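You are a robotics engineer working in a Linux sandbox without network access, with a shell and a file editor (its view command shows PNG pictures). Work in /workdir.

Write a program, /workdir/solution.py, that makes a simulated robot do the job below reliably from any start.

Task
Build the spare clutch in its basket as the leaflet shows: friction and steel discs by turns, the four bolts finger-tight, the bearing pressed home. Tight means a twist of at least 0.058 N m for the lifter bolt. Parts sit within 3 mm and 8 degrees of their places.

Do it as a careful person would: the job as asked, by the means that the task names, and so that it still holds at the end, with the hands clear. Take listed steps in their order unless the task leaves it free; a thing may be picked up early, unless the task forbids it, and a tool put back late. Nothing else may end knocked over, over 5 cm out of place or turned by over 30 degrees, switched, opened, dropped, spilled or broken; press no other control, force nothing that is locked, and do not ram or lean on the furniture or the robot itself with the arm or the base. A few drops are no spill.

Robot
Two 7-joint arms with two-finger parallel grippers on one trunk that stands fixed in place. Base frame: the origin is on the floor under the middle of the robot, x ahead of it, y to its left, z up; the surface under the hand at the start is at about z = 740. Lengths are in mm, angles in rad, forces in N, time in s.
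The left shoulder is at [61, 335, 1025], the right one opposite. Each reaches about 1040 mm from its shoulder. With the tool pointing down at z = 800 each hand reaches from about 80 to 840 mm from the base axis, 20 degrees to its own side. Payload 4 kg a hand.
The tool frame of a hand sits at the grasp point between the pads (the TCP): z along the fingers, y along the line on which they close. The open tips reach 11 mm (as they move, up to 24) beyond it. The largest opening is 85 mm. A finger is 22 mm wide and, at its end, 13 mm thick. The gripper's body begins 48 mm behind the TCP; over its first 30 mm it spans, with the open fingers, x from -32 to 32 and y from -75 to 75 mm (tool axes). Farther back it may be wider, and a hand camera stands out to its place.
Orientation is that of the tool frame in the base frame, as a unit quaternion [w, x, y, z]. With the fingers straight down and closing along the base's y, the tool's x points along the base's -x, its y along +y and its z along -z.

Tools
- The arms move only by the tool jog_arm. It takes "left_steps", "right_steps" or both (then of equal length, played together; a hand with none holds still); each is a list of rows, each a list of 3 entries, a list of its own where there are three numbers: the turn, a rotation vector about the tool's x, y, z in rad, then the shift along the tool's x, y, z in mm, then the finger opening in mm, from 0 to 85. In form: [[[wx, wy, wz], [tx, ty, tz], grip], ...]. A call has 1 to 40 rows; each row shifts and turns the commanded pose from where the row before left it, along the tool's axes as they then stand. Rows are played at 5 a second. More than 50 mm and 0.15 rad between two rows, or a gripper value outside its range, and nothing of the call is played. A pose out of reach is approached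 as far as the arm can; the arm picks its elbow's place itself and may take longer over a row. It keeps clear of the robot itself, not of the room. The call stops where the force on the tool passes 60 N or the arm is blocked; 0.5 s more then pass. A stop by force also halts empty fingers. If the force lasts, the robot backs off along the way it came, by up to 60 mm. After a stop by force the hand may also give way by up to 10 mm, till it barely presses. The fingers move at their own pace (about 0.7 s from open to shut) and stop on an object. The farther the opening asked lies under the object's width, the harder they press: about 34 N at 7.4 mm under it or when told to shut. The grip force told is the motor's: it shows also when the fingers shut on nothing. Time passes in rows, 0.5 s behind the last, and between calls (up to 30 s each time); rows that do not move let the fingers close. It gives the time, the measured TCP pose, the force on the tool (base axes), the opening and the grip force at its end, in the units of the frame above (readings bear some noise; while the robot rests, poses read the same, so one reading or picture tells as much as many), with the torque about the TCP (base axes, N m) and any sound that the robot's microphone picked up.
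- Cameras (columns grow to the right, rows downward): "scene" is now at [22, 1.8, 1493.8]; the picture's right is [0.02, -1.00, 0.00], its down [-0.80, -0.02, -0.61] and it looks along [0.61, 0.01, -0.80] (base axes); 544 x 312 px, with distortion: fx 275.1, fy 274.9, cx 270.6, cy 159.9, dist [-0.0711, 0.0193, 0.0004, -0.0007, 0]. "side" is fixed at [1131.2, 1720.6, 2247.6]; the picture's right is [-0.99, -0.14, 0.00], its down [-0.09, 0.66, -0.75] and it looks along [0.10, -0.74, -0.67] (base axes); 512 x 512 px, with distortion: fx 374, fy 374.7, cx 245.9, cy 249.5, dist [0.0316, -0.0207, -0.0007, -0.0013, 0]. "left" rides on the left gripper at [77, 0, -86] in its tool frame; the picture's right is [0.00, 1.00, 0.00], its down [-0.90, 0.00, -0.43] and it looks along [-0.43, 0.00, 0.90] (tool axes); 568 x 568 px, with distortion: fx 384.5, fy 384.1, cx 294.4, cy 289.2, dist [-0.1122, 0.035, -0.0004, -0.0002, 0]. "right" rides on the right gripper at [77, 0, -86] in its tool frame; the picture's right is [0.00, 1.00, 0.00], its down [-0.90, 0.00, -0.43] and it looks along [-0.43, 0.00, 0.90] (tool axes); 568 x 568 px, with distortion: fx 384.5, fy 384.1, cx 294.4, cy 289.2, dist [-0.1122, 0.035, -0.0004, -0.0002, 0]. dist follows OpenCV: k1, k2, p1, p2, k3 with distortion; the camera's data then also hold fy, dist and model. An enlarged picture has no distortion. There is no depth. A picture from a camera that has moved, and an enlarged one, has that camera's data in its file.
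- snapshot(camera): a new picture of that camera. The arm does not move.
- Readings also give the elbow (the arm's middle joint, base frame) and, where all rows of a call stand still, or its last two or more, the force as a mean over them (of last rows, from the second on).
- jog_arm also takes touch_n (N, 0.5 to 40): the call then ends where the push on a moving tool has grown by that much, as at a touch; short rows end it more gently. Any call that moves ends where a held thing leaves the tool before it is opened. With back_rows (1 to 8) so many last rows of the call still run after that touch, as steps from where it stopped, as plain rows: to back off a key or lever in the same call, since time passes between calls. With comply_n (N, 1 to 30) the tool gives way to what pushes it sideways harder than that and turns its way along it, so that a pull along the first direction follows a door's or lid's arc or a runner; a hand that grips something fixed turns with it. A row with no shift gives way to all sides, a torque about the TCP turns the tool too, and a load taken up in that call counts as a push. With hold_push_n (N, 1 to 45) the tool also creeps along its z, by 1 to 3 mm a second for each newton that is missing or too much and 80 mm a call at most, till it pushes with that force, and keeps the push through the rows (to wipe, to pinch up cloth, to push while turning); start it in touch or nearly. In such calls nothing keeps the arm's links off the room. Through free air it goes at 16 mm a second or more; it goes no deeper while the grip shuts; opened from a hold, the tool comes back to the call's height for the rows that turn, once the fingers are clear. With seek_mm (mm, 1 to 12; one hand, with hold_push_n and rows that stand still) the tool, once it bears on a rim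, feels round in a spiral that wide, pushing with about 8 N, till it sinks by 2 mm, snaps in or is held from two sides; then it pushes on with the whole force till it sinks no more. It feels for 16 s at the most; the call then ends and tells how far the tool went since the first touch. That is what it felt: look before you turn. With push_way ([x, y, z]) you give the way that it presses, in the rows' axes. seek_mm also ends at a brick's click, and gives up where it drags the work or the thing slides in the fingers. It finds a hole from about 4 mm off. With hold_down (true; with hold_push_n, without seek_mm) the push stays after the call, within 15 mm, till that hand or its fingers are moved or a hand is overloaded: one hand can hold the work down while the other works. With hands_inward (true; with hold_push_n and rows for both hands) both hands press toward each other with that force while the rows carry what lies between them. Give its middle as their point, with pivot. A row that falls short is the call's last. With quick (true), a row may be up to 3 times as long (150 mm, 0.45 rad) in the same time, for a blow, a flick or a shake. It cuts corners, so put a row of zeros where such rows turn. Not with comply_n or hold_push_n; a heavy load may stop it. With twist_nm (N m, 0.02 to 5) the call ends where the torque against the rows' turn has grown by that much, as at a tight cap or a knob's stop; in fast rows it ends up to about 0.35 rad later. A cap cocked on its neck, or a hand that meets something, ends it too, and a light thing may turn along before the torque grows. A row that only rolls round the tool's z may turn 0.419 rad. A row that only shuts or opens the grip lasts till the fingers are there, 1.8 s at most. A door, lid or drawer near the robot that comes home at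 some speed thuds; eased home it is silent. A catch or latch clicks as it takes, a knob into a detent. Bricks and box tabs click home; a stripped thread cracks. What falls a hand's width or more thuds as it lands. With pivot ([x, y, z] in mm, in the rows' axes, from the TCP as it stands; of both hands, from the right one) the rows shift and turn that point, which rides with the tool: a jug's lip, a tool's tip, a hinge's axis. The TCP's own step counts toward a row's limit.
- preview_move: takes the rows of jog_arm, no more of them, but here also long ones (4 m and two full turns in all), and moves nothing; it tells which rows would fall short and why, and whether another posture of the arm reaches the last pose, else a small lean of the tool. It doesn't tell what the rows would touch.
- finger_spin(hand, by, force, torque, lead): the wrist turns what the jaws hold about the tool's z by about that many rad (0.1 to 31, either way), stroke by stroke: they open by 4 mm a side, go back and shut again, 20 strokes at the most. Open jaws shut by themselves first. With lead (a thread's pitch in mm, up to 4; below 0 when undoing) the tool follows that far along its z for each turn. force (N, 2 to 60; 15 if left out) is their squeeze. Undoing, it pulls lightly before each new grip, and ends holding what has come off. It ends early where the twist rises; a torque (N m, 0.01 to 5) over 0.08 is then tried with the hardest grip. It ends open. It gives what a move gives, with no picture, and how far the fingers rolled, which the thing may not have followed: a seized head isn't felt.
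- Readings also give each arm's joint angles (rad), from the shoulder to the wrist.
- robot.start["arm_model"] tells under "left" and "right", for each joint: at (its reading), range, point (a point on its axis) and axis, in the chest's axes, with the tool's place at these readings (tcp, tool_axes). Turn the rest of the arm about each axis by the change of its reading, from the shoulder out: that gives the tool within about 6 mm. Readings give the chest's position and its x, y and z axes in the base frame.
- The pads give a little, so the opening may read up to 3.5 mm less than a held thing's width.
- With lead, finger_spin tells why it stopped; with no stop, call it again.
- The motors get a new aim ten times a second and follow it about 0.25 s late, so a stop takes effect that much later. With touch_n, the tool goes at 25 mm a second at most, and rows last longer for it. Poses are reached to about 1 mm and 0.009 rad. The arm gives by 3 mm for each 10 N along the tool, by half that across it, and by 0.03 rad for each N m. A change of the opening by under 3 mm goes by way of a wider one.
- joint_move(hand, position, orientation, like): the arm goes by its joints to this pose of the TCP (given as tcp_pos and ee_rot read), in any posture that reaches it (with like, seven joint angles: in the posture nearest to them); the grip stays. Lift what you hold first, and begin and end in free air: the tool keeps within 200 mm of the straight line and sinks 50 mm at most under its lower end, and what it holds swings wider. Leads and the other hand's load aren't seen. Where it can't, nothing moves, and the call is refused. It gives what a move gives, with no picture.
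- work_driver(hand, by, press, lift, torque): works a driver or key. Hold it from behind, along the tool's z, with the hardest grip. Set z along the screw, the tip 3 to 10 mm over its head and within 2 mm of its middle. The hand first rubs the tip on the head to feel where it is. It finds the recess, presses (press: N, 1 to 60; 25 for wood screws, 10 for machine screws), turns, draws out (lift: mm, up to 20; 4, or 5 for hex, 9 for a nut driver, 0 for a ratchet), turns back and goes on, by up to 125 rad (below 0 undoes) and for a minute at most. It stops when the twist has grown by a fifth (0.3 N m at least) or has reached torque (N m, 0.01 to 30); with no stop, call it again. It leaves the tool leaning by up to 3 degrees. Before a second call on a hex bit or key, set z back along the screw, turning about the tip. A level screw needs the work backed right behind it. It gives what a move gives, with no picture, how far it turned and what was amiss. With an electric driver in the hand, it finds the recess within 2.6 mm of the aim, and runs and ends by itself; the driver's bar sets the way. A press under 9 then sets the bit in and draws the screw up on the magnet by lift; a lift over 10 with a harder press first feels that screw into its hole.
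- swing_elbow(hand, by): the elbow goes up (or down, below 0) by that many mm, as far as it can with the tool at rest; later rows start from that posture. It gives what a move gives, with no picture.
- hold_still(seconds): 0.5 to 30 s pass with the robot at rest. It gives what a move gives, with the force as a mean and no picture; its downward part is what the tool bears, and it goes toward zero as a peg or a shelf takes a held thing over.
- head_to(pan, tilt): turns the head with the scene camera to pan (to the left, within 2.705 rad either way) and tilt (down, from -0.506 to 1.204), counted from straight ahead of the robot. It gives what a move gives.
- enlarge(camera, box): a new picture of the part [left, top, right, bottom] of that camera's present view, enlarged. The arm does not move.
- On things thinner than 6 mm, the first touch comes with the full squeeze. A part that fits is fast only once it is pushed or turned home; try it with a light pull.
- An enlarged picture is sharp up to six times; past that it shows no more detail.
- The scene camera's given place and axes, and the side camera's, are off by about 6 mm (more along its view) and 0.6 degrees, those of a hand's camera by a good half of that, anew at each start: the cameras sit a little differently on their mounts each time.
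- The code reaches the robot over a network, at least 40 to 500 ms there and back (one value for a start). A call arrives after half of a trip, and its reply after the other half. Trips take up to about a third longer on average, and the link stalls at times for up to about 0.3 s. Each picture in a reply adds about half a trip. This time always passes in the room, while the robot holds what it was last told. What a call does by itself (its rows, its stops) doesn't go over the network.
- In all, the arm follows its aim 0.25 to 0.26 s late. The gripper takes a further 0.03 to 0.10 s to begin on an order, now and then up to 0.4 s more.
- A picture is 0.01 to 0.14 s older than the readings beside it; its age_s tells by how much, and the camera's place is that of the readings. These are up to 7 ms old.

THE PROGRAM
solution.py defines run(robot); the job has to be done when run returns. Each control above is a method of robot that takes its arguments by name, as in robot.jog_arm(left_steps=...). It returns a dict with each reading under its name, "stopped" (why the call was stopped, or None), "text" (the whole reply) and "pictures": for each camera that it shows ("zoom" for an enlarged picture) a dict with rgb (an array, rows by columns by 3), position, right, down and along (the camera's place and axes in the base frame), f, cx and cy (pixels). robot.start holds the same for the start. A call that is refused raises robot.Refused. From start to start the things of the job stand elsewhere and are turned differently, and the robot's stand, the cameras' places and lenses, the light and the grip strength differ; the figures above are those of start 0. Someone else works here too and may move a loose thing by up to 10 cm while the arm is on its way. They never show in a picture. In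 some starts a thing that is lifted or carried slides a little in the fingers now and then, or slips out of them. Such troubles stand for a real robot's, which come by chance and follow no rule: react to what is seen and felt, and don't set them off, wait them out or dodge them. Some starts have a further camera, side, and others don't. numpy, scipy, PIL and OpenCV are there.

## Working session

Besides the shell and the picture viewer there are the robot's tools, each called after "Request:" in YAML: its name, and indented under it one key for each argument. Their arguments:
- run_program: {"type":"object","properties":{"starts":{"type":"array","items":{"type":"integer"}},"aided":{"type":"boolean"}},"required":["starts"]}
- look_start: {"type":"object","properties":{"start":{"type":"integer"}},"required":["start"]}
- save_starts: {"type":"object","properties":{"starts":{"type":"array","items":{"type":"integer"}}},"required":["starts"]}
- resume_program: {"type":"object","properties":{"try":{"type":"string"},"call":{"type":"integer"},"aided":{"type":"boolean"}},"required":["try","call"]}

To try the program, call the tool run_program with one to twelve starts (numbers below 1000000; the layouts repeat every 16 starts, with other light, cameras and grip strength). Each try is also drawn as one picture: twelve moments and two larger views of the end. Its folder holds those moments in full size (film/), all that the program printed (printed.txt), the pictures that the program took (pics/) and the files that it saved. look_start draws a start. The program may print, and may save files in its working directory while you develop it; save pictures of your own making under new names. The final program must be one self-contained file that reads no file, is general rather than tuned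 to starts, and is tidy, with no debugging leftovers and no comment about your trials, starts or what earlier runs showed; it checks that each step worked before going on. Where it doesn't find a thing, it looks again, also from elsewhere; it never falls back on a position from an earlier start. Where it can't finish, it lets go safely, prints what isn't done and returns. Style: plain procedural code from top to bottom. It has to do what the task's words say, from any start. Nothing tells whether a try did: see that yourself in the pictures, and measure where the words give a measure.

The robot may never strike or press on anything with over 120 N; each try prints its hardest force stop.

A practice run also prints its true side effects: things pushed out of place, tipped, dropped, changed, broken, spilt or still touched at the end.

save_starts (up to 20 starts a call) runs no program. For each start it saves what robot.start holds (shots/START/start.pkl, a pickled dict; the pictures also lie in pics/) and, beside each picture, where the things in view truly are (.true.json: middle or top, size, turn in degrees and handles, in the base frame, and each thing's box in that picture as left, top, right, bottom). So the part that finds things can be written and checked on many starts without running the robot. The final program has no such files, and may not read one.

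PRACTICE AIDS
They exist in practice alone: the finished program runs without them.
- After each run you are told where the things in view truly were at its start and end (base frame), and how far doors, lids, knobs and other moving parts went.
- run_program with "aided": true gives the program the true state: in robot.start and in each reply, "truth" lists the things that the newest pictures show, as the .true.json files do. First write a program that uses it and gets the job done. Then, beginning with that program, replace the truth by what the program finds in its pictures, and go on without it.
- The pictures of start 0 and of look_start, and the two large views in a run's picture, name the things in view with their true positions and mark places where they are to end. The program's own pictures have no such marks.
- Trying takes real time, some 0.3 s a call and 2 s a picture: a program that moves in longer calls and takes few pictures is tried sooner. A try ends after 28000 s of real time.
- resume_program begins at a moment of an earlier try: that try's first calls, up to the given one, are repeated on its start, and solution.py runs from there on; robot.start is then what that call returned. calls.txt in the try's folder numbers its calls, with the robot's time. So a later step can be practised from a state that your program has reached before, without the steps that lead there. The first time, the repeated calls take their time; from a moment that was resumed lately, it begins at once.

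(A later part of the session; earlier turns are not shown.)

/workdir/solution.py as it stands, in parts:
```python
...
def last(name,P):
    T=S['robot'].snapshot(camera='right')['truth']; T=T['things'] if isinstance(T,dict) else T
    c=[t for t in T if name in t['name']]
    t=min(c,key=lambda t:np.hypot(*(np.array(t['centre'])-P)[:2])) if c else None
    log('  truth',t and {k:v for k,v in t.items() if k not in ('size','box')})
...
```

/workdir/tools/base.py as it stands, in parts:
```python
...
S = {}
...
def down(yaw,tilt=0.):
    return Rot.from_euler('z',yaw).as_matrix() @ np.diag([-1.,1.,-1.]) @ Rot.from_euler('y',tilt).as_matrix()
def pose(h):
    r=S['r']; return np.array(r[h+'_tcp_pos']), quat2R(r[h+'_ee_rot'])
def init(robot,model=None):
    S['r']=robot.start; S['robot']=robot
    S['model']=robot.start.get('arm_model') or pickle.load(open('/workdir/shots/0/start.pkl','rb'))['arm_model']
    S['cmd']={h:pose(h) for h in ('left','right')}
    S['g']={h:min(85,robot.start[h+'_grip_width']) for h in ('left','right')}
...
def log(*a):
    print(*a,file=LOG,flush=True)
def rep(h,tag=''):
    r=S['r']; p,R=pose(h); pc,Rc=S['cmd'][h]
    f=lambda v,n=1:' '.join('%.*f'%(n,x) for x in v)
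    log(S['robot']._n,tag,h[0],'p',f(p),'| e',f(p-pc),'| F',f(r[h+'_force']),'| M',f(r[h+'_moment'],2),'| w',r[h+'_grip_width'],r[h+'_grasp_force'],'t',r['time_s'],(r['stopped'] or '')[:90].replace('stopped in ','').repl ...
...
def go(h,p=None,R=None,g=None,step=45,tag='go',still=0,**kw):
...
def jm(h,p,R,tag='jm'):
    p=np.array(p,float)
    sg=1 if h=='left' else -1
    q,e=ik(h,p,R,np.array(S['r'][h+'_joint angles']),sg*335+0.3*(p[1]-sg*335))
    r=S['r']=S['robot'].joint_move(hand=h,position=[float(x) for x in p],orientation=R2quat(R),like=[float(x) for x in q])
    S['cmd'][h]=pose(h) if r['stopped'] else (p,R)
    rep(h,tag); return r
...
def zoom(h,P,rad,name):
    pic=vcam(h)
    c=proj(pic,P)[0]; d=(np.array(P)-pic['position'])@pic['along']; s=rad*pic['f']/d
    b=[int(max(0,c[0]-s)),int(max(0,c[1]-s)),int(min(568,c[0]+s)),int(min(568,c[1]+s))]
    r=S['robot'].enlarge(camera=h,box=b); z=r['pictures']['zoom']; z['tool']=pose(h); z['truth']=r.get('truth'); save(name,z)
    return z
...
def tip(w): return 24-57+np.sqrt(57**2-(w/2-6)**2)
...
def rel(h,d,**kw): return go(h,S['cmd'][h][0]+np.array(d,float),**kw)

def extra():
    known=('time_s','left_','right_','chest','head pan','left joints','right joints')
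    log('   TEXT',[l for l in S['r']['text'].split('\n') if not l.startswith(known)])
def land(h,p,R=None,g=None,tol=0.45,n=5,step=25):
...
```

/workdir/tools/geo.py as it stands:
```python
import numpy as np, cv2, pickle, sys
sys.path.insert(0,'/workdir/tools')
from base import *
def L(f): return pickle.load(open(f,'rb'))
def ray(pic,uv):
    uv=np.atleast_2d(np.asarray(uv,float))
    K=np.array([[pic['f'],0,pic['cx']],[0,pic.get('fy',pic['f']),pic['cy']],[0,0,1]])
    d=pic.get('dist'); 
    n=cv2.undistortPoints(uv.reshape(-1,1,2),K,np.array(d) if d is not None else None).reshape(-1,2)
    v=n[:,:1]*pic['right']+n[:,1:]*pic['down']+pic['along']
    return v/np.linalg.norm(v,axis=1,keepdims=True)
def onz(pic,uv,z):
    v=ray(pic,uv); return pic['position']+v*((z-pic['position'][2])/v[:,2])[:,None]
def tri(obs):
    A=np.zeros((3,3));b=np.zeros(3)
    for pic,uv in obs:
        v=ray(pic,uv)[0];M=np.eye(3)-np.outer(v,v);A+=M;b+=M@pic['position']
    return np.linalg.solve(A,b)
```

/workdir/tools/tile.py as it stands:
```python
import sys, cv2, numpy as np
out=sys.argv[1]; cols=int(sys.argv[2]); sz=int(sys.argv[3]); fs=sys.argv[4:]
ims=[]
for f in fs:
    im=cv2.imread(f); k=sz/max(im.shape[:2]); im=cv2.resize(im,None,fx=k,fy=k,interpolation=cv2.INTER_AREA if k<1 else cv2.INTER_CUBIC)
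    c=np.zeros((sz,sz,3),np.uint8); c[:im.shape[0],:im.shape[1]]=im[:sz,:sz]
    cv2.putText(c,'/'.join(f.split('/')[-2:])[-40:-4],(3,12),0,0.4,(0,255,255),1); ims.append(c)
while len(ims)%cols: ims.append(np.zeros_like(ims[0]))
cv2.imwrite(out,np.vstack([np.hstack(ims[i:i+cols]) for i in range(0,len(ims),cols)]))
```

View /workdir/out/a.png

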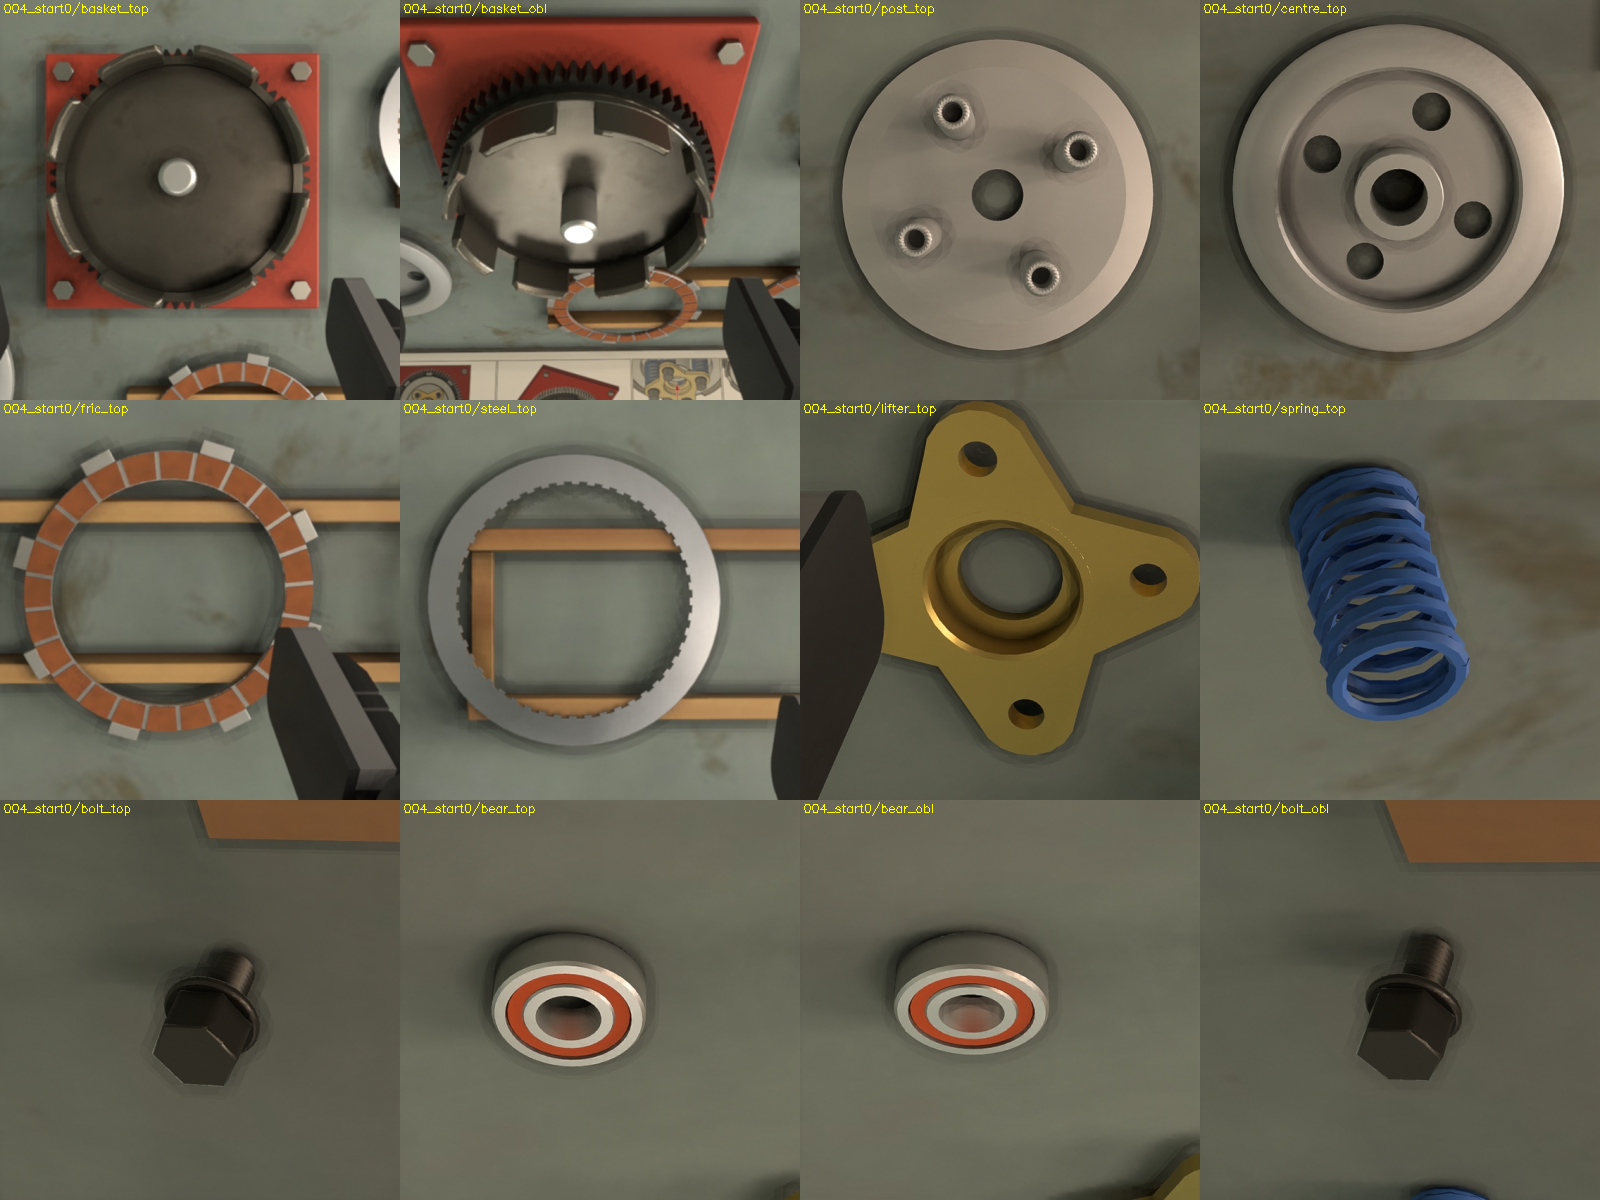

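View /workdir/out/b.png

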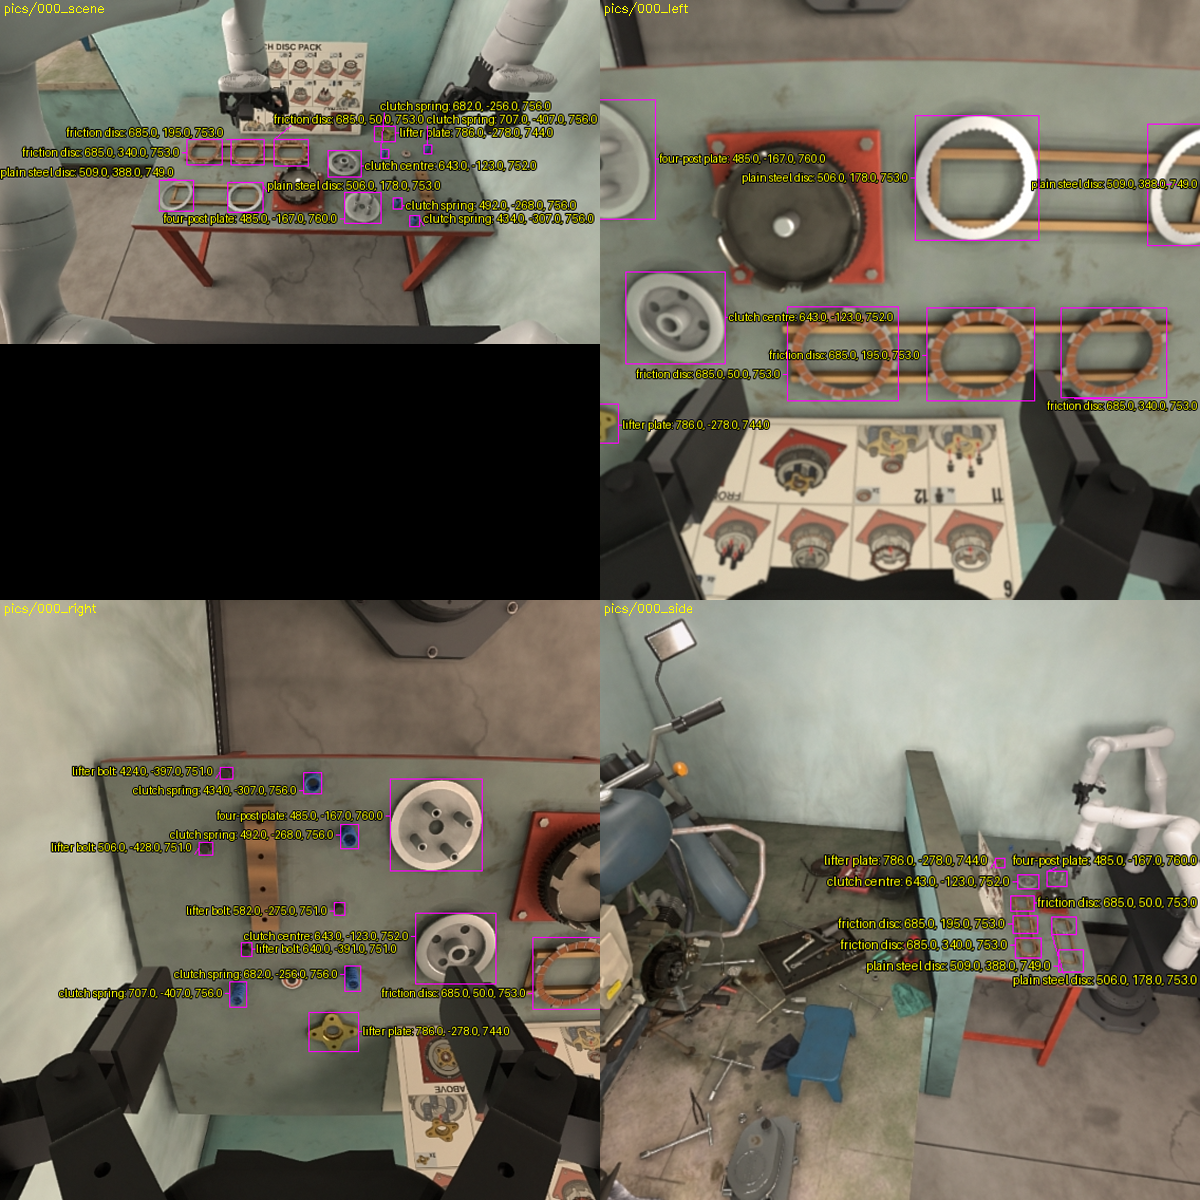

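```bash
cd /workdir && sed -n '/^def roll/,/^def run/p' solution.py | tail -20; tail -5 runs/012_start0/calls.txt; python - <<'E'
import sys; sys.path.insert(0,'tools')
from geo import *
for n in ('bear_top','bear_obl'):
    p=L('runs/004_start0/%s.pkl'%n); print(p.keys(), p['position'], p['f'])
p=L('runs/004_start0/bear_top.pkl'); print(onz(p,[[168*1.42,215*1.42]],748))
import json
for s in range(16):
    for c in ('right','scene','left','side'):
        try: T=json.load(open(f'shots/{s}/pics/000_{c}.true.json'))
        except Exception as e: continue
        T=T['things'] if isinstance(T,dict) else T
        for t in T:
            if 'bearing' in t['name']: print(s,c,t)
E
```

```text
def roll(h,yaw_from,yaw_to,p=None,g=None):
    n=int(np.ceil(abs(yaw_to-yaw_from)/150))or 1
    p0=S['cmd'][h][0]; p=p0 if p is None else np.array(p,float)
    for i in range(1,n+1): go(h,p0+(p-p0)*i/n,down(np.radians(yaw_from+(yaw_to-yaw_from)*i/n)),g)
B=np.array([535,20,0.]); D=np.radians
def last(name,P):
    T=S['robot'].snapshot(camera='right')['truth']; T=T['things'] if isinstance(T,dict) else T
    c=[t for t in T if name in t['name']]
    t=min(c,key=lambda t:np.hypot(*(np.array(t['centre'])-P)[:2])) if c else None
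    log('  truth',t and {k:v for k,v in t.items() if k not in ('size','box')})
def run(robot):
217 425.6 s snapshot
218 494.6 s finger_spin
219 494.9 s snapshot
220 496.6 s jog_arm
221 497.0 s enlarge
dict_keys(['position', 'right', 'down', 'along', 'f', 'cx', 'cy', 'age_s', 'rgb']) [ 542.8 -324.2  883.9] 1624.1
dict_keys(['position', 'right', 'down', 'along', 'f', 'cx', 'cy', 'age_s', 'rgb']) [ 527.9 -328.7  862.8] 1616.4
[[ 689.03 -335.75  748.  ]]
10 right {'name': 'orange ball bearing', 'centre': [418.0, -238.0, 744.0], 'size': [28.0, 28.0, 8.0], 'yaw': -67.0, 'tilt': 0, 'foot_top_z': [740.0, 748.0], 'box': [319, 120, 349, 151]}
10 scene {'name': 'orange ball bearing', 'centre': [418.0, -238.0, 744.0], 'size': [28.0, 28.0, 8.0], 'yaw': -67.0, 'tilt': 0, 'foot_top_z': [740.0, 748.0], 'box': [375, 175, 383, 182]}
10 left {'name': 'orange ball bearing', 'centre': [418.0, -238.0, 744.0], 'size': [28.0, 28.0, 8.0], 'yaw': -67.0, 'tilt': 0, 'foot_top_z': [740.0, 748.0]}
10 side {'name': 'orange ball bearing', 'centre': [418.0, -238.0, 744.0], 'size': [28.0, 28.0, 8.0], 'yaw': -67.0, 'tilt': 0, 'foot_top_z': [740.0, 748.0]}
```

```bash
cd /workdir && sed -n '/^B=np.array/,/^def run/p' solution.py | sed '$d' > tools/hdr.py && cat tools/base.py tools/hdr.py > solution.py && cat >> solution.py <<'E'
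def spin(h,Q,n=4):
    for i in range(n):
        S['r']=S['robot'].finger_spin(hand=h,by=31,lead=1.0,torque=0.08); S['cmd'][h]=pose(h); rep(h,'spin'); extra(); log('q',S['r'][h+'_joint angles'],S['r'][h+'_elbow'])
        st=S['r']['stopped']; fr=S['r'].get('fingers rolled'); last('bolt',Q)
        if st or float(fr)<10: break
def run(robot):
    init(robot); h='right'; a=19.09
    Q=B+[a,a,0]
    p=pose(h)[0]
    land(h,[554,39.5,849],g=20)
    spin(h,Q)
    spin(h,Q,1)
    rel(h,[0,0,40],g=20); zoom(h,B+[0,0,820],45,'b_done')
    P=np.array([689,-336,0.]); z=743.5+tip(28); R=down(D(180))
    jm(h,P+[0,0,880],R); zoom(h,P+[0,0,744],25,'bear0'); last('bearing',P)
    go(h,P+[0,0,z+14],g=44); land(h,P+[0,0,z],n=2); go(h,g=0); go(h,P+[0,0,880],step=25); last('bearing',P)
    zoom(h,pose(h)[0]+[0,0,-23],25,'bear_held')
    jm(h,B+[0,0,880],R); land(h,B+[0,0,z+90],n=3); last('bearing',B)
    zoom(h,pose(h)[0]+[0,0,-30],30,'bear_above')
    rel(h,[0,0,-18],step=2,touch_n=4); last('bearing',B); extra()
    zoom(h,pose(h)[0]+[0,0,-23],25,'bear_touch')
    go(h,g=40); rel(h,[0,0,25]); last('bearing',B); go(h,g=0)
    zoom(h,B+[0,0,822],35,'bear_set')
    rel(h,[0,0,-30],step=2,touch_n=5); last('bearing',B); extra()
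    for f in (15,30,45):
        S['r']=robot.jog_arm(right_steps=[[[0,0,0],[0,0,0],0]]*15,hold_push_n=f); S['cmd'][h]=pose(h); rep(h,'push'); extra(); last('bearing',B); last('lifter plate',B)
    rel(h,[0,0,40]); last('bearing',B); last('lifter plate',B)
    zoom(h,B+[0,0,822],35,'bear_in')
E
```

```text
(no output)
```

Request:
resume_program:
  try: "012_start0"
  call: 221
  aided: true

```text
start 0: the program ran to its end; ended at 607 s after 47 calls; force stops 0; side effects: none; picture: runs/013_start0/film.png
truly, at the start (base frame, mm): four-post plate middle [485.0, -167.0, 760.0], turned -17.0 degrees; friction disc middle [685.0, 340.0, 753.0], turned -68.0 degrees; plain steel disc middle [509.0, 388.0, 749.0], turned -80.0 degrees; friction disc middle [685.0, 195.0, 753.0], turned -62.0 degrees; plain steel disc middle [506.0, 178.0, 753.0], turned -91.0 degrees; friction disc middle [685.0, 50.0, 753.0], turned -56.0 degrees; clutch centre middle [643.0, -123.0, 752.0], turned 21.0 degrees; lifter plate middle [786.0, -278.0, 744.0], turned -130.0 degrees; clutch spring middle [492.0, -268.0, 756.0], turned -57.0 degrees; clutch spring middle [682.0, -256.0, 756.0], turned 116.0 degrees; clutch spring middle [434.0, -307.0, 756.0], turned 55.0 degrees; clutch spring middle [707.0, -407.0, 756.0], turned 109.0 degrees; lifter bolt middle [424.0, -397.0, 751.0], turned 94.0 degrees; lifter bolt middle [506.0, -428.0, 751.0], turned 153.0 degrees; lifter bolt middle [640.0, -391.0, 751.0], turned 147.0 degrees; lifter bolt middle [582.0, -275.0, 751.0], turned 125.0 degrees
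truly, at the end (base frame, mm): four-post plate middle [535.0, 20.0, 798.0], turned -6.0 degrees; friction disc middle [708.0, 331.0, 753.0], turned -43.0 degrees; plain steel disc middle [586.0, 311.0, 748.0], turned -160.0 degrees; friction disc middle [535.0, 20.0, 789.0], turned -45.0 degrees; friction disc middle [535.0, 20.0, 784.0], turned -45.0 degrees; clutch centre middle [535.0, 20.0, 795.0], turned -6.0 degrees; lifter plate middle [535.0, 21.0, 819.0], turned 174.0 degrees; clutch spring middle [556.0, 37.0, 803.0], turned -62.0 degrees; clutch spring middle [552.0, 0.0, 803.0], turned 110.0 degrees; clutch spring middle [518.0, 42.0, 803.0], turned 49.0 degrees; clutch spring middle [514.0, 4.0, 803.0], turned 102.0 degrees; lifter bolt middle [556.0, 37.0, 821.0], turned -114.0 degrees; orange ball bearing middle [535.0, 21.0, 821.0], turned 105.0 degrees; clutch leaflet middle [874.0, 20.0, 873.0], turned -90.0 degrees
```

```bash
cd /workdir; cat runs/013_start0/log.txt | cut -c1-330; python tools/tile.py out/a.png 4 400 runs/013_start0/{b_done,bear0,bear_held,bear_above,bear_touch,bear_set,bear_in}.png; cat runs/013_start0/printed.txt | tail -5 | cut -c1-600
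```

```text
2 land r p 554.1 38.3 847.1 | e 0.1 -1.2 -1.9 | F 0.6 -0.1 -0.7 | M -0.04 0.03 0.00 | w 19.8 0.1 t 496.1  
3   jm r p 554.2 39.7 849.6 | e 0.2 0.2 0.6 | F 0.1 -0.1 -0.4 | M 0.00 0.01 0.06 | w 19.8 0.1 t 497.1  
4 spin r p 553.7 38.1 849.8 | e 0.0 0.0 0.0 | F -0.2 -0.8 0.0 | M 0.06 0.01 0.03 | w 16.0 0.1 t 540.9 the twist at the wrist rose to the torque asked for 
   TEXT ['hardest press of base, trunk or arm so far: 60 N', 'stops so far: 2', 'fingers rolled: 3.281', 'strokes: 5', 'stopped: the twist at the wrist rose to the torque asked for']
q [0.606, 0.899, -0.075, 1.094, 0.068, 1.148, -0.346] [335.2, -146.5, 1287.4]
  truth {'name': 'lifter bolt', 'centre': [555.0, 38.0, 821.0], 'yaw': -94.0, 'tilt': 0, 'foot_top_z': [811.0, 832.0]}
6 spin r p 555.0 37.2 850.2 | e 0.0 0.0 0.0 | F -0.2 0.0 0.3 | M -0.01 -0.02 0.00 | w 17.0 0.0 t 552.9 the twist at the wrist rose to the torque asked for 
   TEXT ['hardest press of base, trunk or arm so far: 60 N', 'stops so far: 2', 'fingers rolled: 0.035', 'strokes: 2', 'stopped: the twist at the wrist rose to the torque asked for']
q [0.634, 0.899, -0.012, 1.089, 0.019, 1.154, -0.567] [327.0, -139.5, 1288.6]
  truth {'name': 'lifter bolt', 'centre': [556.0, 37.0, 821.0], 'yaw': -114.0, 'tilt': 0, 'foot_top_z': [811.0, 832.0]}
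8 go r p 555.1 35.7 890.2 | e 0.1 -1.5 0.0 | F 0.1 0.7 -0.1 | M 0.01 0.00 0.01 | w 20.0 0.1 t 554.5  
10 jm r p 689.3 -336.9 879.9 | e 0.3 -0.9 -0.1 | F -0.5 0.1 -0.2 | M 0.00 0.01 0.02 | w 20.0 0.0 t 558.6  
  truth {'name': 'orange ball bearing', 'centre': [692.0, -335.0, 744.0], 'yaw': 106.0, 'tilt': 0, 'foot_top_z': [740.0, 748.0]}
13 go r p 690.0 -336.2 781.7 | e 1.0 -0.2 0.8 | F 0.5 -0.2 0.1 | M 0.00 0.05 0.02 | w 44.0 0.0 t 561.1  
14 land r p 689.1 -336.0 766.5 | e 0.1 0.0 -0.4 | F 0.2 -0.8 -0.1 | M 0.02 0.00 0.01 | w 44.0 0.0 t 562.3  
15 go r p 689.1 -335.6 766.4 | e 0.1 0.4 -0.5 | F 0.8 0.6 0.7 | M 0.00 0.01 0.03 | w 27.1 34.5 t 563.7  
16 go r p 687.4 -336.8 880.3 | e -1.6 -0.8 0.3 | F -0.3 0.0 0.1 | M -0.01 0.03 0.00 | w 27.1 33.5 t 565.6  
  truth {'name': 'orange ball bearing', 'centre': [691.0, -337.0, 859.0], 'yaw': 105.0, 'tilt': 0, 'foot_top_z': [855.0, 863.0]}
19 jm r p 535.4 19.8 880.0 | e 0.4 -0.2 0.0 | F 0.3 -0.3 1.1 | M 0.00 0.00 -0.01 | w 27.1 34.1 t 571.5  
20 land r p 535.6 20.7 856.5 | e 0.6 0.7 -0.4 | F -0.3 0.1 0.7 | M -0.01 0.03 -0.02 | w 27.1 33.6 t 572.5  
21   jm r p 535.5 20.2 856.6 | e 0.5 0.2 -0.3 | F -0.4 -0.1 -0.4 | M -0.04 -0.03 0.02 | w 27.1 33.6 t 573.7  
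22   fine r p 534.4 20.4 857.5 | e -0.2 0.5 0.3 | F 1.2 -0.3 -0.3 | M -0.01 0.04 -0.01 | w 27.1 33.9 t 574.8  
23   fine r p 535.6 19.3 856.6 | e 0.5 -0.3 -0.2 | F 0.3 0.4 -0.3 | M -0.02 0.01 0.02 | w 27.1 33.7 t 575.8  
  truth {'name': 'orange ball bearing', 'centre': [538.0, 19.0, 834.0], 'yaw': 105.0, 'tilt': 0, 'foot_top_z': [830.0, 838.0]}
26 go r p 535.1 19.2 849.6 | e 0.0 0.0 0.0 | F -0.8 0.5 -0.3 | M -0.02 0.00 -0.02 | w 27.1 34.1 t 579.0 row 7: the force on the tool changed by as much as was asked 
  truth {'name': 'orange ball bearing', 'centre': [538.0, 19.0, 827.0], 'yaw': 105.0, 'tilt': 0, 'foot_top_z': [823.0, 831.0]}
   TEXT ['hardest press of base, trunk or arm so far: 60 N', 'stops so far: 2', "stopped in row 7 (right hand): the force on the tool changed by as much as was asked; the commanded pose now lies on the row's line, as far along as the tool got"]
29 go r p 535.2 19.2 849.5 | e 0.1 0.0 -0.1 | F 0.0 -0.6 0.0 | M 0.00 -0.02 -0.03 | w 39.7 0.0 t 581.4  
30 go r p 534.9 19.5 873.0 | e -0.2 0.3 -1.6 | F 0.2 -0.1 0.0 | M 0.01 -0.01 -0.03 | w 39.7 0.2 t 582.5  
  truth {'name': 'orange ball bearing', 'centre': [536.0, 20.0, 825.0], 'yaw': 104.0, 'tilt': 24, 'foot_top_z': [814.0, 837.0]}
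32 go r p 535.0 19.6 873.5 | e -0.1 0.4 -1.1 | F 0.2 0.5 1.0 | M 0.01 -0.01 0.00 | w 0.0 25.9 t 584.4  
34 go r p 534.6 19.5 848.9 | e 0.0 0.0 0.0 | F 0.7 0.7 1.5 | M 0.04 0.00 0.02 | w 0.0 25.5 t 588.9 row 15: the force on the tool changed by as much as was asked 
  truth {'name': 'orange ball bearing', 'centre': [534.0, 20.0, 821.0], 'yaw': 105.0, 'tilt': 0, 'foot_top_z': [817.0, 825.0]}
   TEXT ['heard: snap', 'hardest press of base, trunk or arm so far: 60 N', 'stops so far: 2', "stopped in row 15 (right hand): the force on the tool changed by as much as was asked; the commanded pose now lies on the row's line, as far along as the tool got"]
36 push r p 534.7 19.7 848.9 | e 0.0 0.0 0.0 | F -3.9 -2.5 13.8 | M -0.11 0.19 0.03 | w 0.0 24.3 t 593.2  
   TEXT ['hardest press of base, trunk or arm so far: 60 N', 'stops so far: 2']
  truth {'name': 'orange ball bearing', 'centre': [534.0, 20.0, 821.0], 'yaw': 105.0, 'tilt': 0, 'foot_top_z': [817.0, 825.0]}
  truth {'name': 'lifter plate', 'centre': [534.0, 20.0, 819.0], 'yaw': 174.0, 'tilt': 0, 'foot_top_z': [814.0, 823.0]}
39 push r p 534.9 19.9 848.8 | e 0.0 0.0 0.0 | F -7.4 -7.2 29.9 | M -0.25 0.38 -0.01 | w 0.0 23.7 t 598.0  
   TEXT ['hardest press of base, trunk or arm so far: 60 N', 'stops so far: 2']
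  truth {'name': 'orange ball bearing', 'centre': [535.0, 21.0, 821.0], 'yaw': 105.0, 'tilt': 0, 'foot_top_z': [817.0, 825.0]}
  truth {'name': 'lifter plate', 'centre': [535.0, 21.0, 819.0], 'yaw': 174.0, 'tilt': 0, 'foot_top_z': [814.0, 823.0]}
42 push r p 535.1 20.0 848.8 | e 0.0 0.0 0.0 | F -11.5 -10.6 44.3 | M -0.35 0.57 0.01 | w 0.0 24.3 t 602.9  
   TEXT ['hardest press of base, trunk or arm so far: 60 N', 'stops so far: 2']
  truth {'name': 'orange ball bearing', 'centre': [535.0, 21.0, 821.0], 'yaw': 105.0, 'tilt': 0, 'foot_top_z': [817.0, 825.0]}
  truth {'name': 'lifter plate', 'centre': [535.0, 21.0, 819.0], 'yaw': 174.0, 'tilt': 0, 'foot_top_z': [814.0, 823.0]}
45 go r p 534.7 19.5 859.1 | e -0.4 -0.5 -29.7 | F 0.6 0.2 0.4 | M 0.01 -0.01 -0.03 | w 0.0 25.5 t 605.0  
  truth {'name': 'orange ball bearing', 'centre': [535.0, 21.0, 821.0], 'yaw': 105.0, 'tilt': 0, 'foot_top_z': [817.0, 825.0]}
  truth {'name': 'lifter plate', 'centre': [535.0, 21.0, 819.0], 'yaw': 174.0, 'tilt': 0, 'foot_top_z': [814.0, 823.0]}
```

View /workdir/out/a.png

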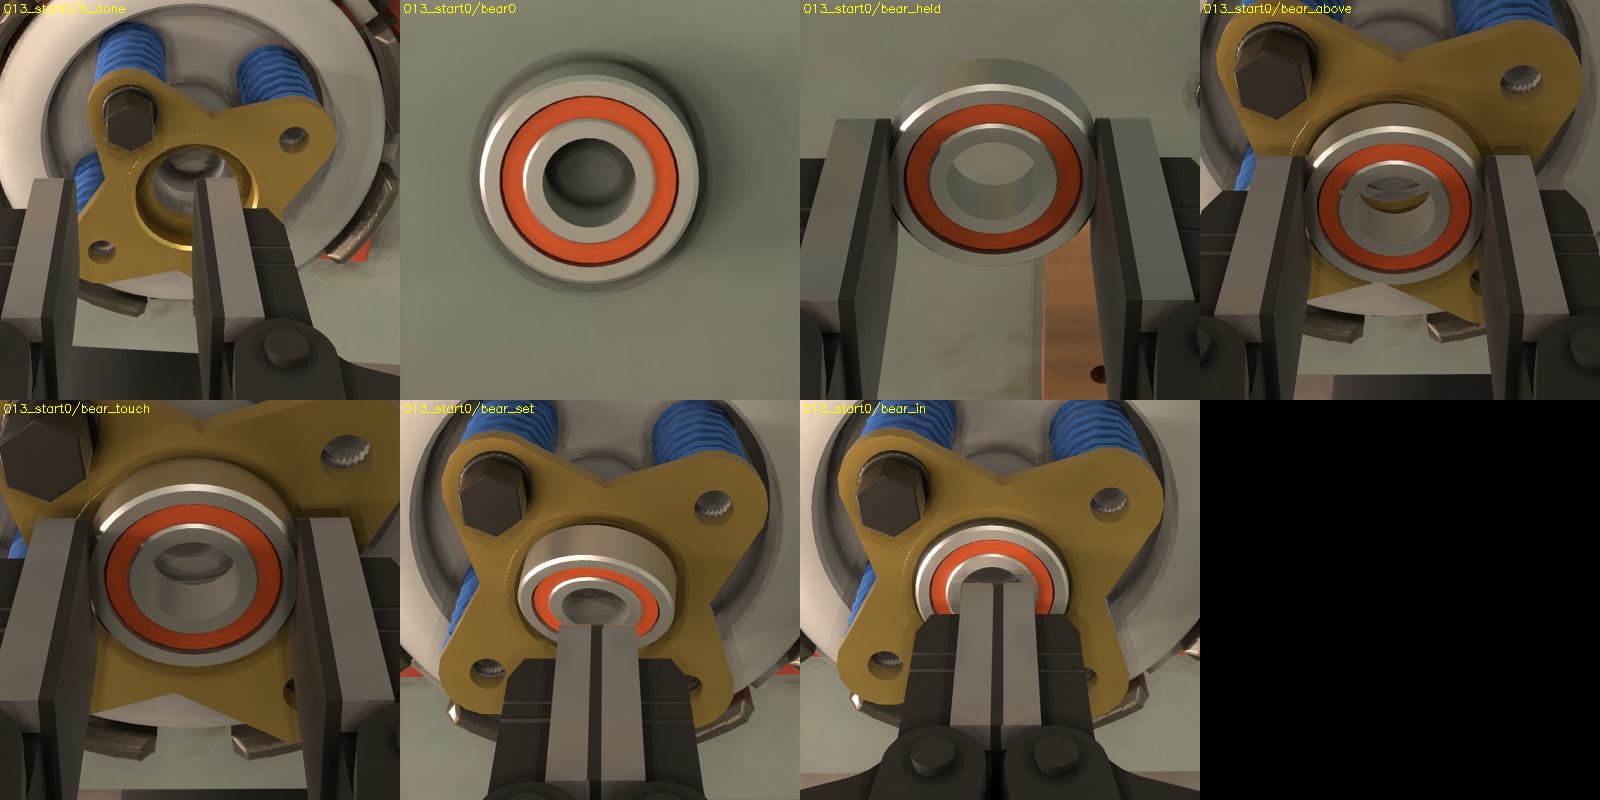

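```bash
cd /workdir && cat > tools/layouts.py <<'E'
import json, numpy as np, pickle
def things(s):
    seen=[]
    for c in ('right','scene','left','side'):
        try: T=json.load(open(f'/workdir/shots/{s}/pics/000_{c}.true.json'))
        except Exception as e: continue
        T=T['things'] if isinstance(T,dict) else T
        for t in T:
            if not any(u['name']==t['name'] and u['centre']==t['centre'] for u in seen): seen.append(t)
    return seen
def basket(s):
    F=sorted([t['centre'] for t in things(s) if 'friction' in t['name']],key=lambda c:c[1])
    m=np.array(F[1])-[150,175,0]
    return np.array([round((m[0]-35)/50)*50+35,round((m[1]-20)/50)*50+20,0.])
if __name__=='__main__':
    ab={'four-post plate':'P','friction disc':'F','plain steel disc':'S','clutch centre':'C','lifter plate':'L','clutch spring':'s','lifter bolt':'b','orange ball bearing':'o','clutch leaflet':'leaf'}
    for s in range(16):
        B=basket(s); T=sorted(things(s),key=lambda t:t['name'])
        print(s,B[:2],' '.join('%s(%d,%d%s)'%(ab.get(t['name'],t['name']),*(np.array(t['centre'])-B)[:2],',t%d'%t['tilt'] if t['tilt']>1 else '') for t in T))
    st=pickle.load(open('/workdir/shots/0/start.pkl','rb'))
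    for h in ('left','right'):
        for k,v in st['arm_model'][h].items(): print(h,k,v)
    print([t for t in things(3) if 'leaf' in t['name']])
    for s in range(16):
        st=pickle.load(open(f'/workdir/shots/{s}/start.pkl','rb')); print(s,st['left_tcp_pos'],st['right_tcp_pos'],st['right_joint angles'],list(st['pictures']))
E
python tools/layouts.py; python tools/tile.py out/a.png 3 500 runs/005_start0/{hand_a,hand_b,hand_c,fing_side,fing20,fing85}.png
```

```text
0 [535.  20.] C(108,-143) s(-43,-288) s(147,-276) s(-101,-327) s(172,-427) P(-50,-187) F(150,320) F(150,175) F(150,30) b(-111,-417) b(-29,-448) b(105,-411) b(47,-295) L(251,-298) S(-26,368,t9) S(-29,158)
1 [585.  70.] C(128,-131) s(288,-436) s(-112,-111) s(114,-446) s(-61,-434) P(-24,-232) F(164,322) F(150,175) F(150,30) b(-28,-528) b(66,-449) b(139,-235) b(63,-228) L(158,-327) S(-18,303) S(-20,180)
2 [435.  70.] C(140,-166) s(75,-263) s(-56,-320) s(-108,-69) s(199,-337) P(-3,-174) F(150,320) F(150,175) F(150,30) b(-116,-246) b(-59,-361) b(25,-282) b(112,-259) L(71,-498) S(-18,316) S(-19,181)
3 [485.  20.] C(143,-133) s(154,-390) s(280,-364) s(36,-328) s(24,-460) P(-40,-177) F(150,320) F(150,175) F(150,30) b(-25,-449) b(-98,-519) b(75,-455) b(151,-447) L(258,-268) S(6,366,t7) S(-11,162)
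4 [535.  20.] C(106,-140) s(25,-286) s(-78,-436) s(187,-141) s(63,-247) P(-42,-132) F(150,320) F(150,175) F(150,30) b(-99,-239) b(-26,-489) b(-28,-337) b(-9,-237) L(247,-310) S(-47,317) S(-25,158)
5 [535.  70.] C(140,-135) s(-92,-82) s(109,-347) s(39,-317) s(139,-253) P(-37,-185) F(168,331) F(150,175) F(150,30) b(127,-403) b(-57,-432) b(2,-304) b(154,-456) L(319,-308) S(-12,343) S(-24,162)
6 [585. -30.] C(154,-149) s(-29,-488) s(-109,-79) s(99,-432) s(-18,-304) P(-13,-181) F(150,320) F(150,175) F(150,30) b(-75,-339) b(33,-286) b(99,-336) b(120,-296,t28) L(110,-271) S(-21,331) S(-49,149,t7)
7 [535.  20.] C(127,-161) s(213,-304) s(-64,-497) s(278,-278) s(173,-393) P(-26,-183) F(150,320) F(150,175) F(150,30) b(44,-306) b(-28,-273) b(-68,-267) b(-69,-343) L(107,-304) S(-24,348) S(-12,159)
8 [635.  70.] C(85,-155) s(113,-416) s(9,-490) s(-104,-21) s(62,-292) P(-49,-180) F(137,323) F(150,175) F(150,30) b(-28,-295) b(116,-286) b(-96,-345) b(-8,-446) L(287,-300) S(-16,366,t9) S(-18,183)
9 [435.  70.] C(150,-176) s(33,-280) s(-24,-344) s(-57,-473) s(258,-336) P(-21,-169) F(173,334) F(150,175) F(150,30) b(-81,-297) b(-93,-345) b(100,-401) b(-8,-310) L(143,-495) S(-20,320) S(-12,167)
10 [335.  70.] C(153,-173) s(-85,-297) s(235,-321) s(-48,-440) s(-100,24) P(18,-180) F(162,352,t10) F(150,175) F(150,30) b(16,-362) b(24,-311) b(-20,-291) L(301,-282) o(83,-308) S(-50,333) S(-22,149)
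11 [485.  70.] C(140,-153) s(88,-259) s(85,-494) s(68,-339) s(148,-369) P(-8,-176) F(176,318) F(150,175) F(150,30) b(22,-271) b(-69,-470) b(132,-500) b(-58,-272) L(148,-286) S(-26,318) S(-14,164)
12 [535. -30.] C(127,-163) s(-15,-276) s(-47,-429) s(223,-240) s(79,-472) P(-39,-135) F(138,365,t9) F(150,175) F(150,30) b(43,-213) b(-65,-242) b(64,-336) b(60,-385) L(174,-407) S(-11,302) S(-19,166)
13 [535.  70.] C(156,-143) s(-54,-324) s(40,-279) s(-34,-283) s(47,-510) P(-62,-182) F(165,325) F(150,175) F(150,30) b(-16,-480) b(-78,-430) b(81,-357) b(150,-252) L(152,-331) S(-21,318) S(-13,179)
14 [535.  20.] C(148,-137) s(81,-273) s(59,-492) s(283,-380) s(-4,-431) P(-11,-172) F(150,320) F(150,175) F(150,30) b(-30,-357) b(2,-324) b(20,-385) b(206,-413) L(190,-274) S(-12,355,t12) S(-18,225)
15 [485.  70.] C(158,-138) s(-37,-112) s(176,-452) s(212,-239) s(280,-276) P(-30,-200) F(174,347,t9) F(133,175) F(150,30) b(-12,-293) b(-47,-462) b(118,-303) b(65,-404,t4) L(178,-379) S(-18,366,t9) S(-28,165)
left at [0.10455, 0.59603, -0.61087, 1.20742, 0.33109, 1.43466, 2.46528]
left range [[-3.05433, 3.05433], [-2.19911, 2.19911], [-3.05433, 3.05433], [0.03491, 2.53073], [-3.05433, 3.05433], [-2.04204, 2.04204], [-3.05433, 3.05433]]
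left point [[60.0, 330.0, -128.4], [60.6, 335.3, 0.0], [178.7, 329.4, 174.1], [292.6, 312.2, 350.3], [450.1, 178.0, 324.0], [531.8, 112.2, 309.7], [531.7, 112.1, 142.2]]
left axis [[0.0, 0.0, -1.0], [0.1044, 0.9945, 0.0], [0.5583, -0.0586, 0.8275], [0.5576, 0.7651, -0.322], [0.7727, -0.6201, -0.1357], [0.6259, 0.7799, 0.0], [0.0, 0.0, -1.0]]
left slides [False, False, False, False, False, False, False]
left tcp [531.7, 112.1, 0.2]
left tool_axes [[-1.0, 0.0, 0.0], [0.0, 1.0, 0.0], [0.0, 0.0, -1.0]]
right at [-0.74368, 0.35483, -1.13516, 1.46102, 0.32079, 1.52751, 2.76076]
right range [[-3.05433, 3.05433], [-2.19911, 2.19911], [-3.05433, 3.05433], [0.03491, 2.53073], [-3.05433, 3.05433], [-2.04204, 2.04204], [-3.05433, 3.05433]]
right point [[60.0, -330.0, -128.4], [56.4, -334.0, 0.0], [105.8, -388.1, 197.3], [157.5, -432.0, 396.6], [348.6, -348.9, 389.6], [446.8, -309.4, 385.1], [446.8, -309.3, 217.6]]
right axis [[0.0, 0.0, 1.0], [0.6769, 0.736, 0.0], [-0.2557, 0.2352, -0.9377], [-0.3401, 0.8861, 0.315], [-0.9275, -0.3713, 0.043], [-0.3716, 0.9284, -0.0001], [-0.0002, 0.0, 1.0]]
right slides [False, False, False, False, False, False, False]
right tcp [446.8, -309.3, 75.6]
right tool_axes [[-1.0, 0.0001, -0.0002], [0.0001, 1.0, 0.0], [0.0002, 0.0, -1.0]]
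[]
0 [531.6, 112.2, 1024.9] [446.8, -309.2, 1100.4] [-0.744, 0.354, -1.134, 1.461, 0.321, 1.527, 2.761] ['scene', 'right', 'left', 'side']
1 [440.6, 131.6, 1065.1] [464.1, -282.7, 1027.8] [-0.433, 0.346, -0.752, 1.599, 0.243, 1.293, 2.784] ['scene', 'right', 'left', 'side']
2 [436.6, 144.4, 1068.6] [485.6, -244.4, 1037.3] [-0.442, 0.483, -0.998, 1.487, 0.408, 1.391, 2.564] ['scene', 'right', 'left', 'side']
3 [374.3, 38.3, 1055.2] [432.8, -328.6, 1095.5] [1.037, 0.312, 1.403, 1.573, -0.309, 1.517, -2.765] ['scene', 'right', 'left', 'side']
4 [536.6, 86.4, 1013.6] [468.4, -334.4, 1077.2] [-0.798, 0.483, -1.248, 1.464, 0.457, 1.517, 2.704] ['scene', 'right', 'left', 'side']
5 [454.0, 73.1, 1109.9] [497.0, -354.6, 1020.4] [0.695, 0.51, 1.185, 1.566, -0.478, 1.389, -2.608] ['scene', 'right', 'left', 'side']
6 [542.2, 37.7, 1106.7] [456.4, -295.1, 1040.2] [-0.777, 0.653, -1.506, 1.588, 0.653, 1.517, 2.388] ['scene', 'right', 'left', 'side']
7 [453.6, 76.2, 1070.1] [471.1, -413.8, 1036.2] [0.471, 0.365, 0.956, 1.585, -0.304, 1.349, -2.62] ['scene', 'right', 'left', 'side']
8 [453.4, 75.7, 1067.1] [487.5, -387.0, 1105.5] [0.609, 0.424, 1.182, 1.36, -0.393, 1.607, -2.618] ['scene', 'right', 'left', 'side']
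9 [442.4, 126.0, 1092.6] [462.6, -285.3, 1085.6] [-0.62, 0.396, -1.08, 1.452, 0.349, 1.499, 2.688] ['scene', 'right', 'left', 'side']
10 [537.4, 79.8, 1029.4] [467.0, -278.0, 1056.5] [-0.576, 0.415, -1.035, 1.513, 0.36, 1.417, 2.663] ['scene', 'right', 'left', 'side']
11 [455.5, 63.5, 1110.1] [531.3, -333.4, 1000.9] [0.543, 0.515, 0.885, 1.491, -0.405, 1.326, -2.765] ['scene', 'right', 'left', 'side']
12 [453.9, 73.3, 1036.7] [489.3, -457.0, 1017.0] [0.321, 0.452, 0.929, 1.536, -0.367, 1.339, -2.498] ['scene', 'right', 'left', 'side']
13 [434.8, 149.6, 1104.9] [457.4, -293.4, 1018.9] [-0.449, 0.326, -0.723, 1.644, 0.225, 1.255, 2.822] ['scene', 'right', 'left', 'side']
14 [539.8, 61.8, 1082.8] [484.8, -397.6, 1091.5] [0.574, 0.414, 1.138, 1.403, -0.374, 1.557, -2.608] ['scene', 'right', 'left', 'side']
15 [452.7, 81.4, 1078.6] [471.9, -269.2, 1051.0] [-0.538, 0.433, -1.025, 1.508, 0.372, 1.408, 2.637] ['scene', 'right', 'left', 'side']
```

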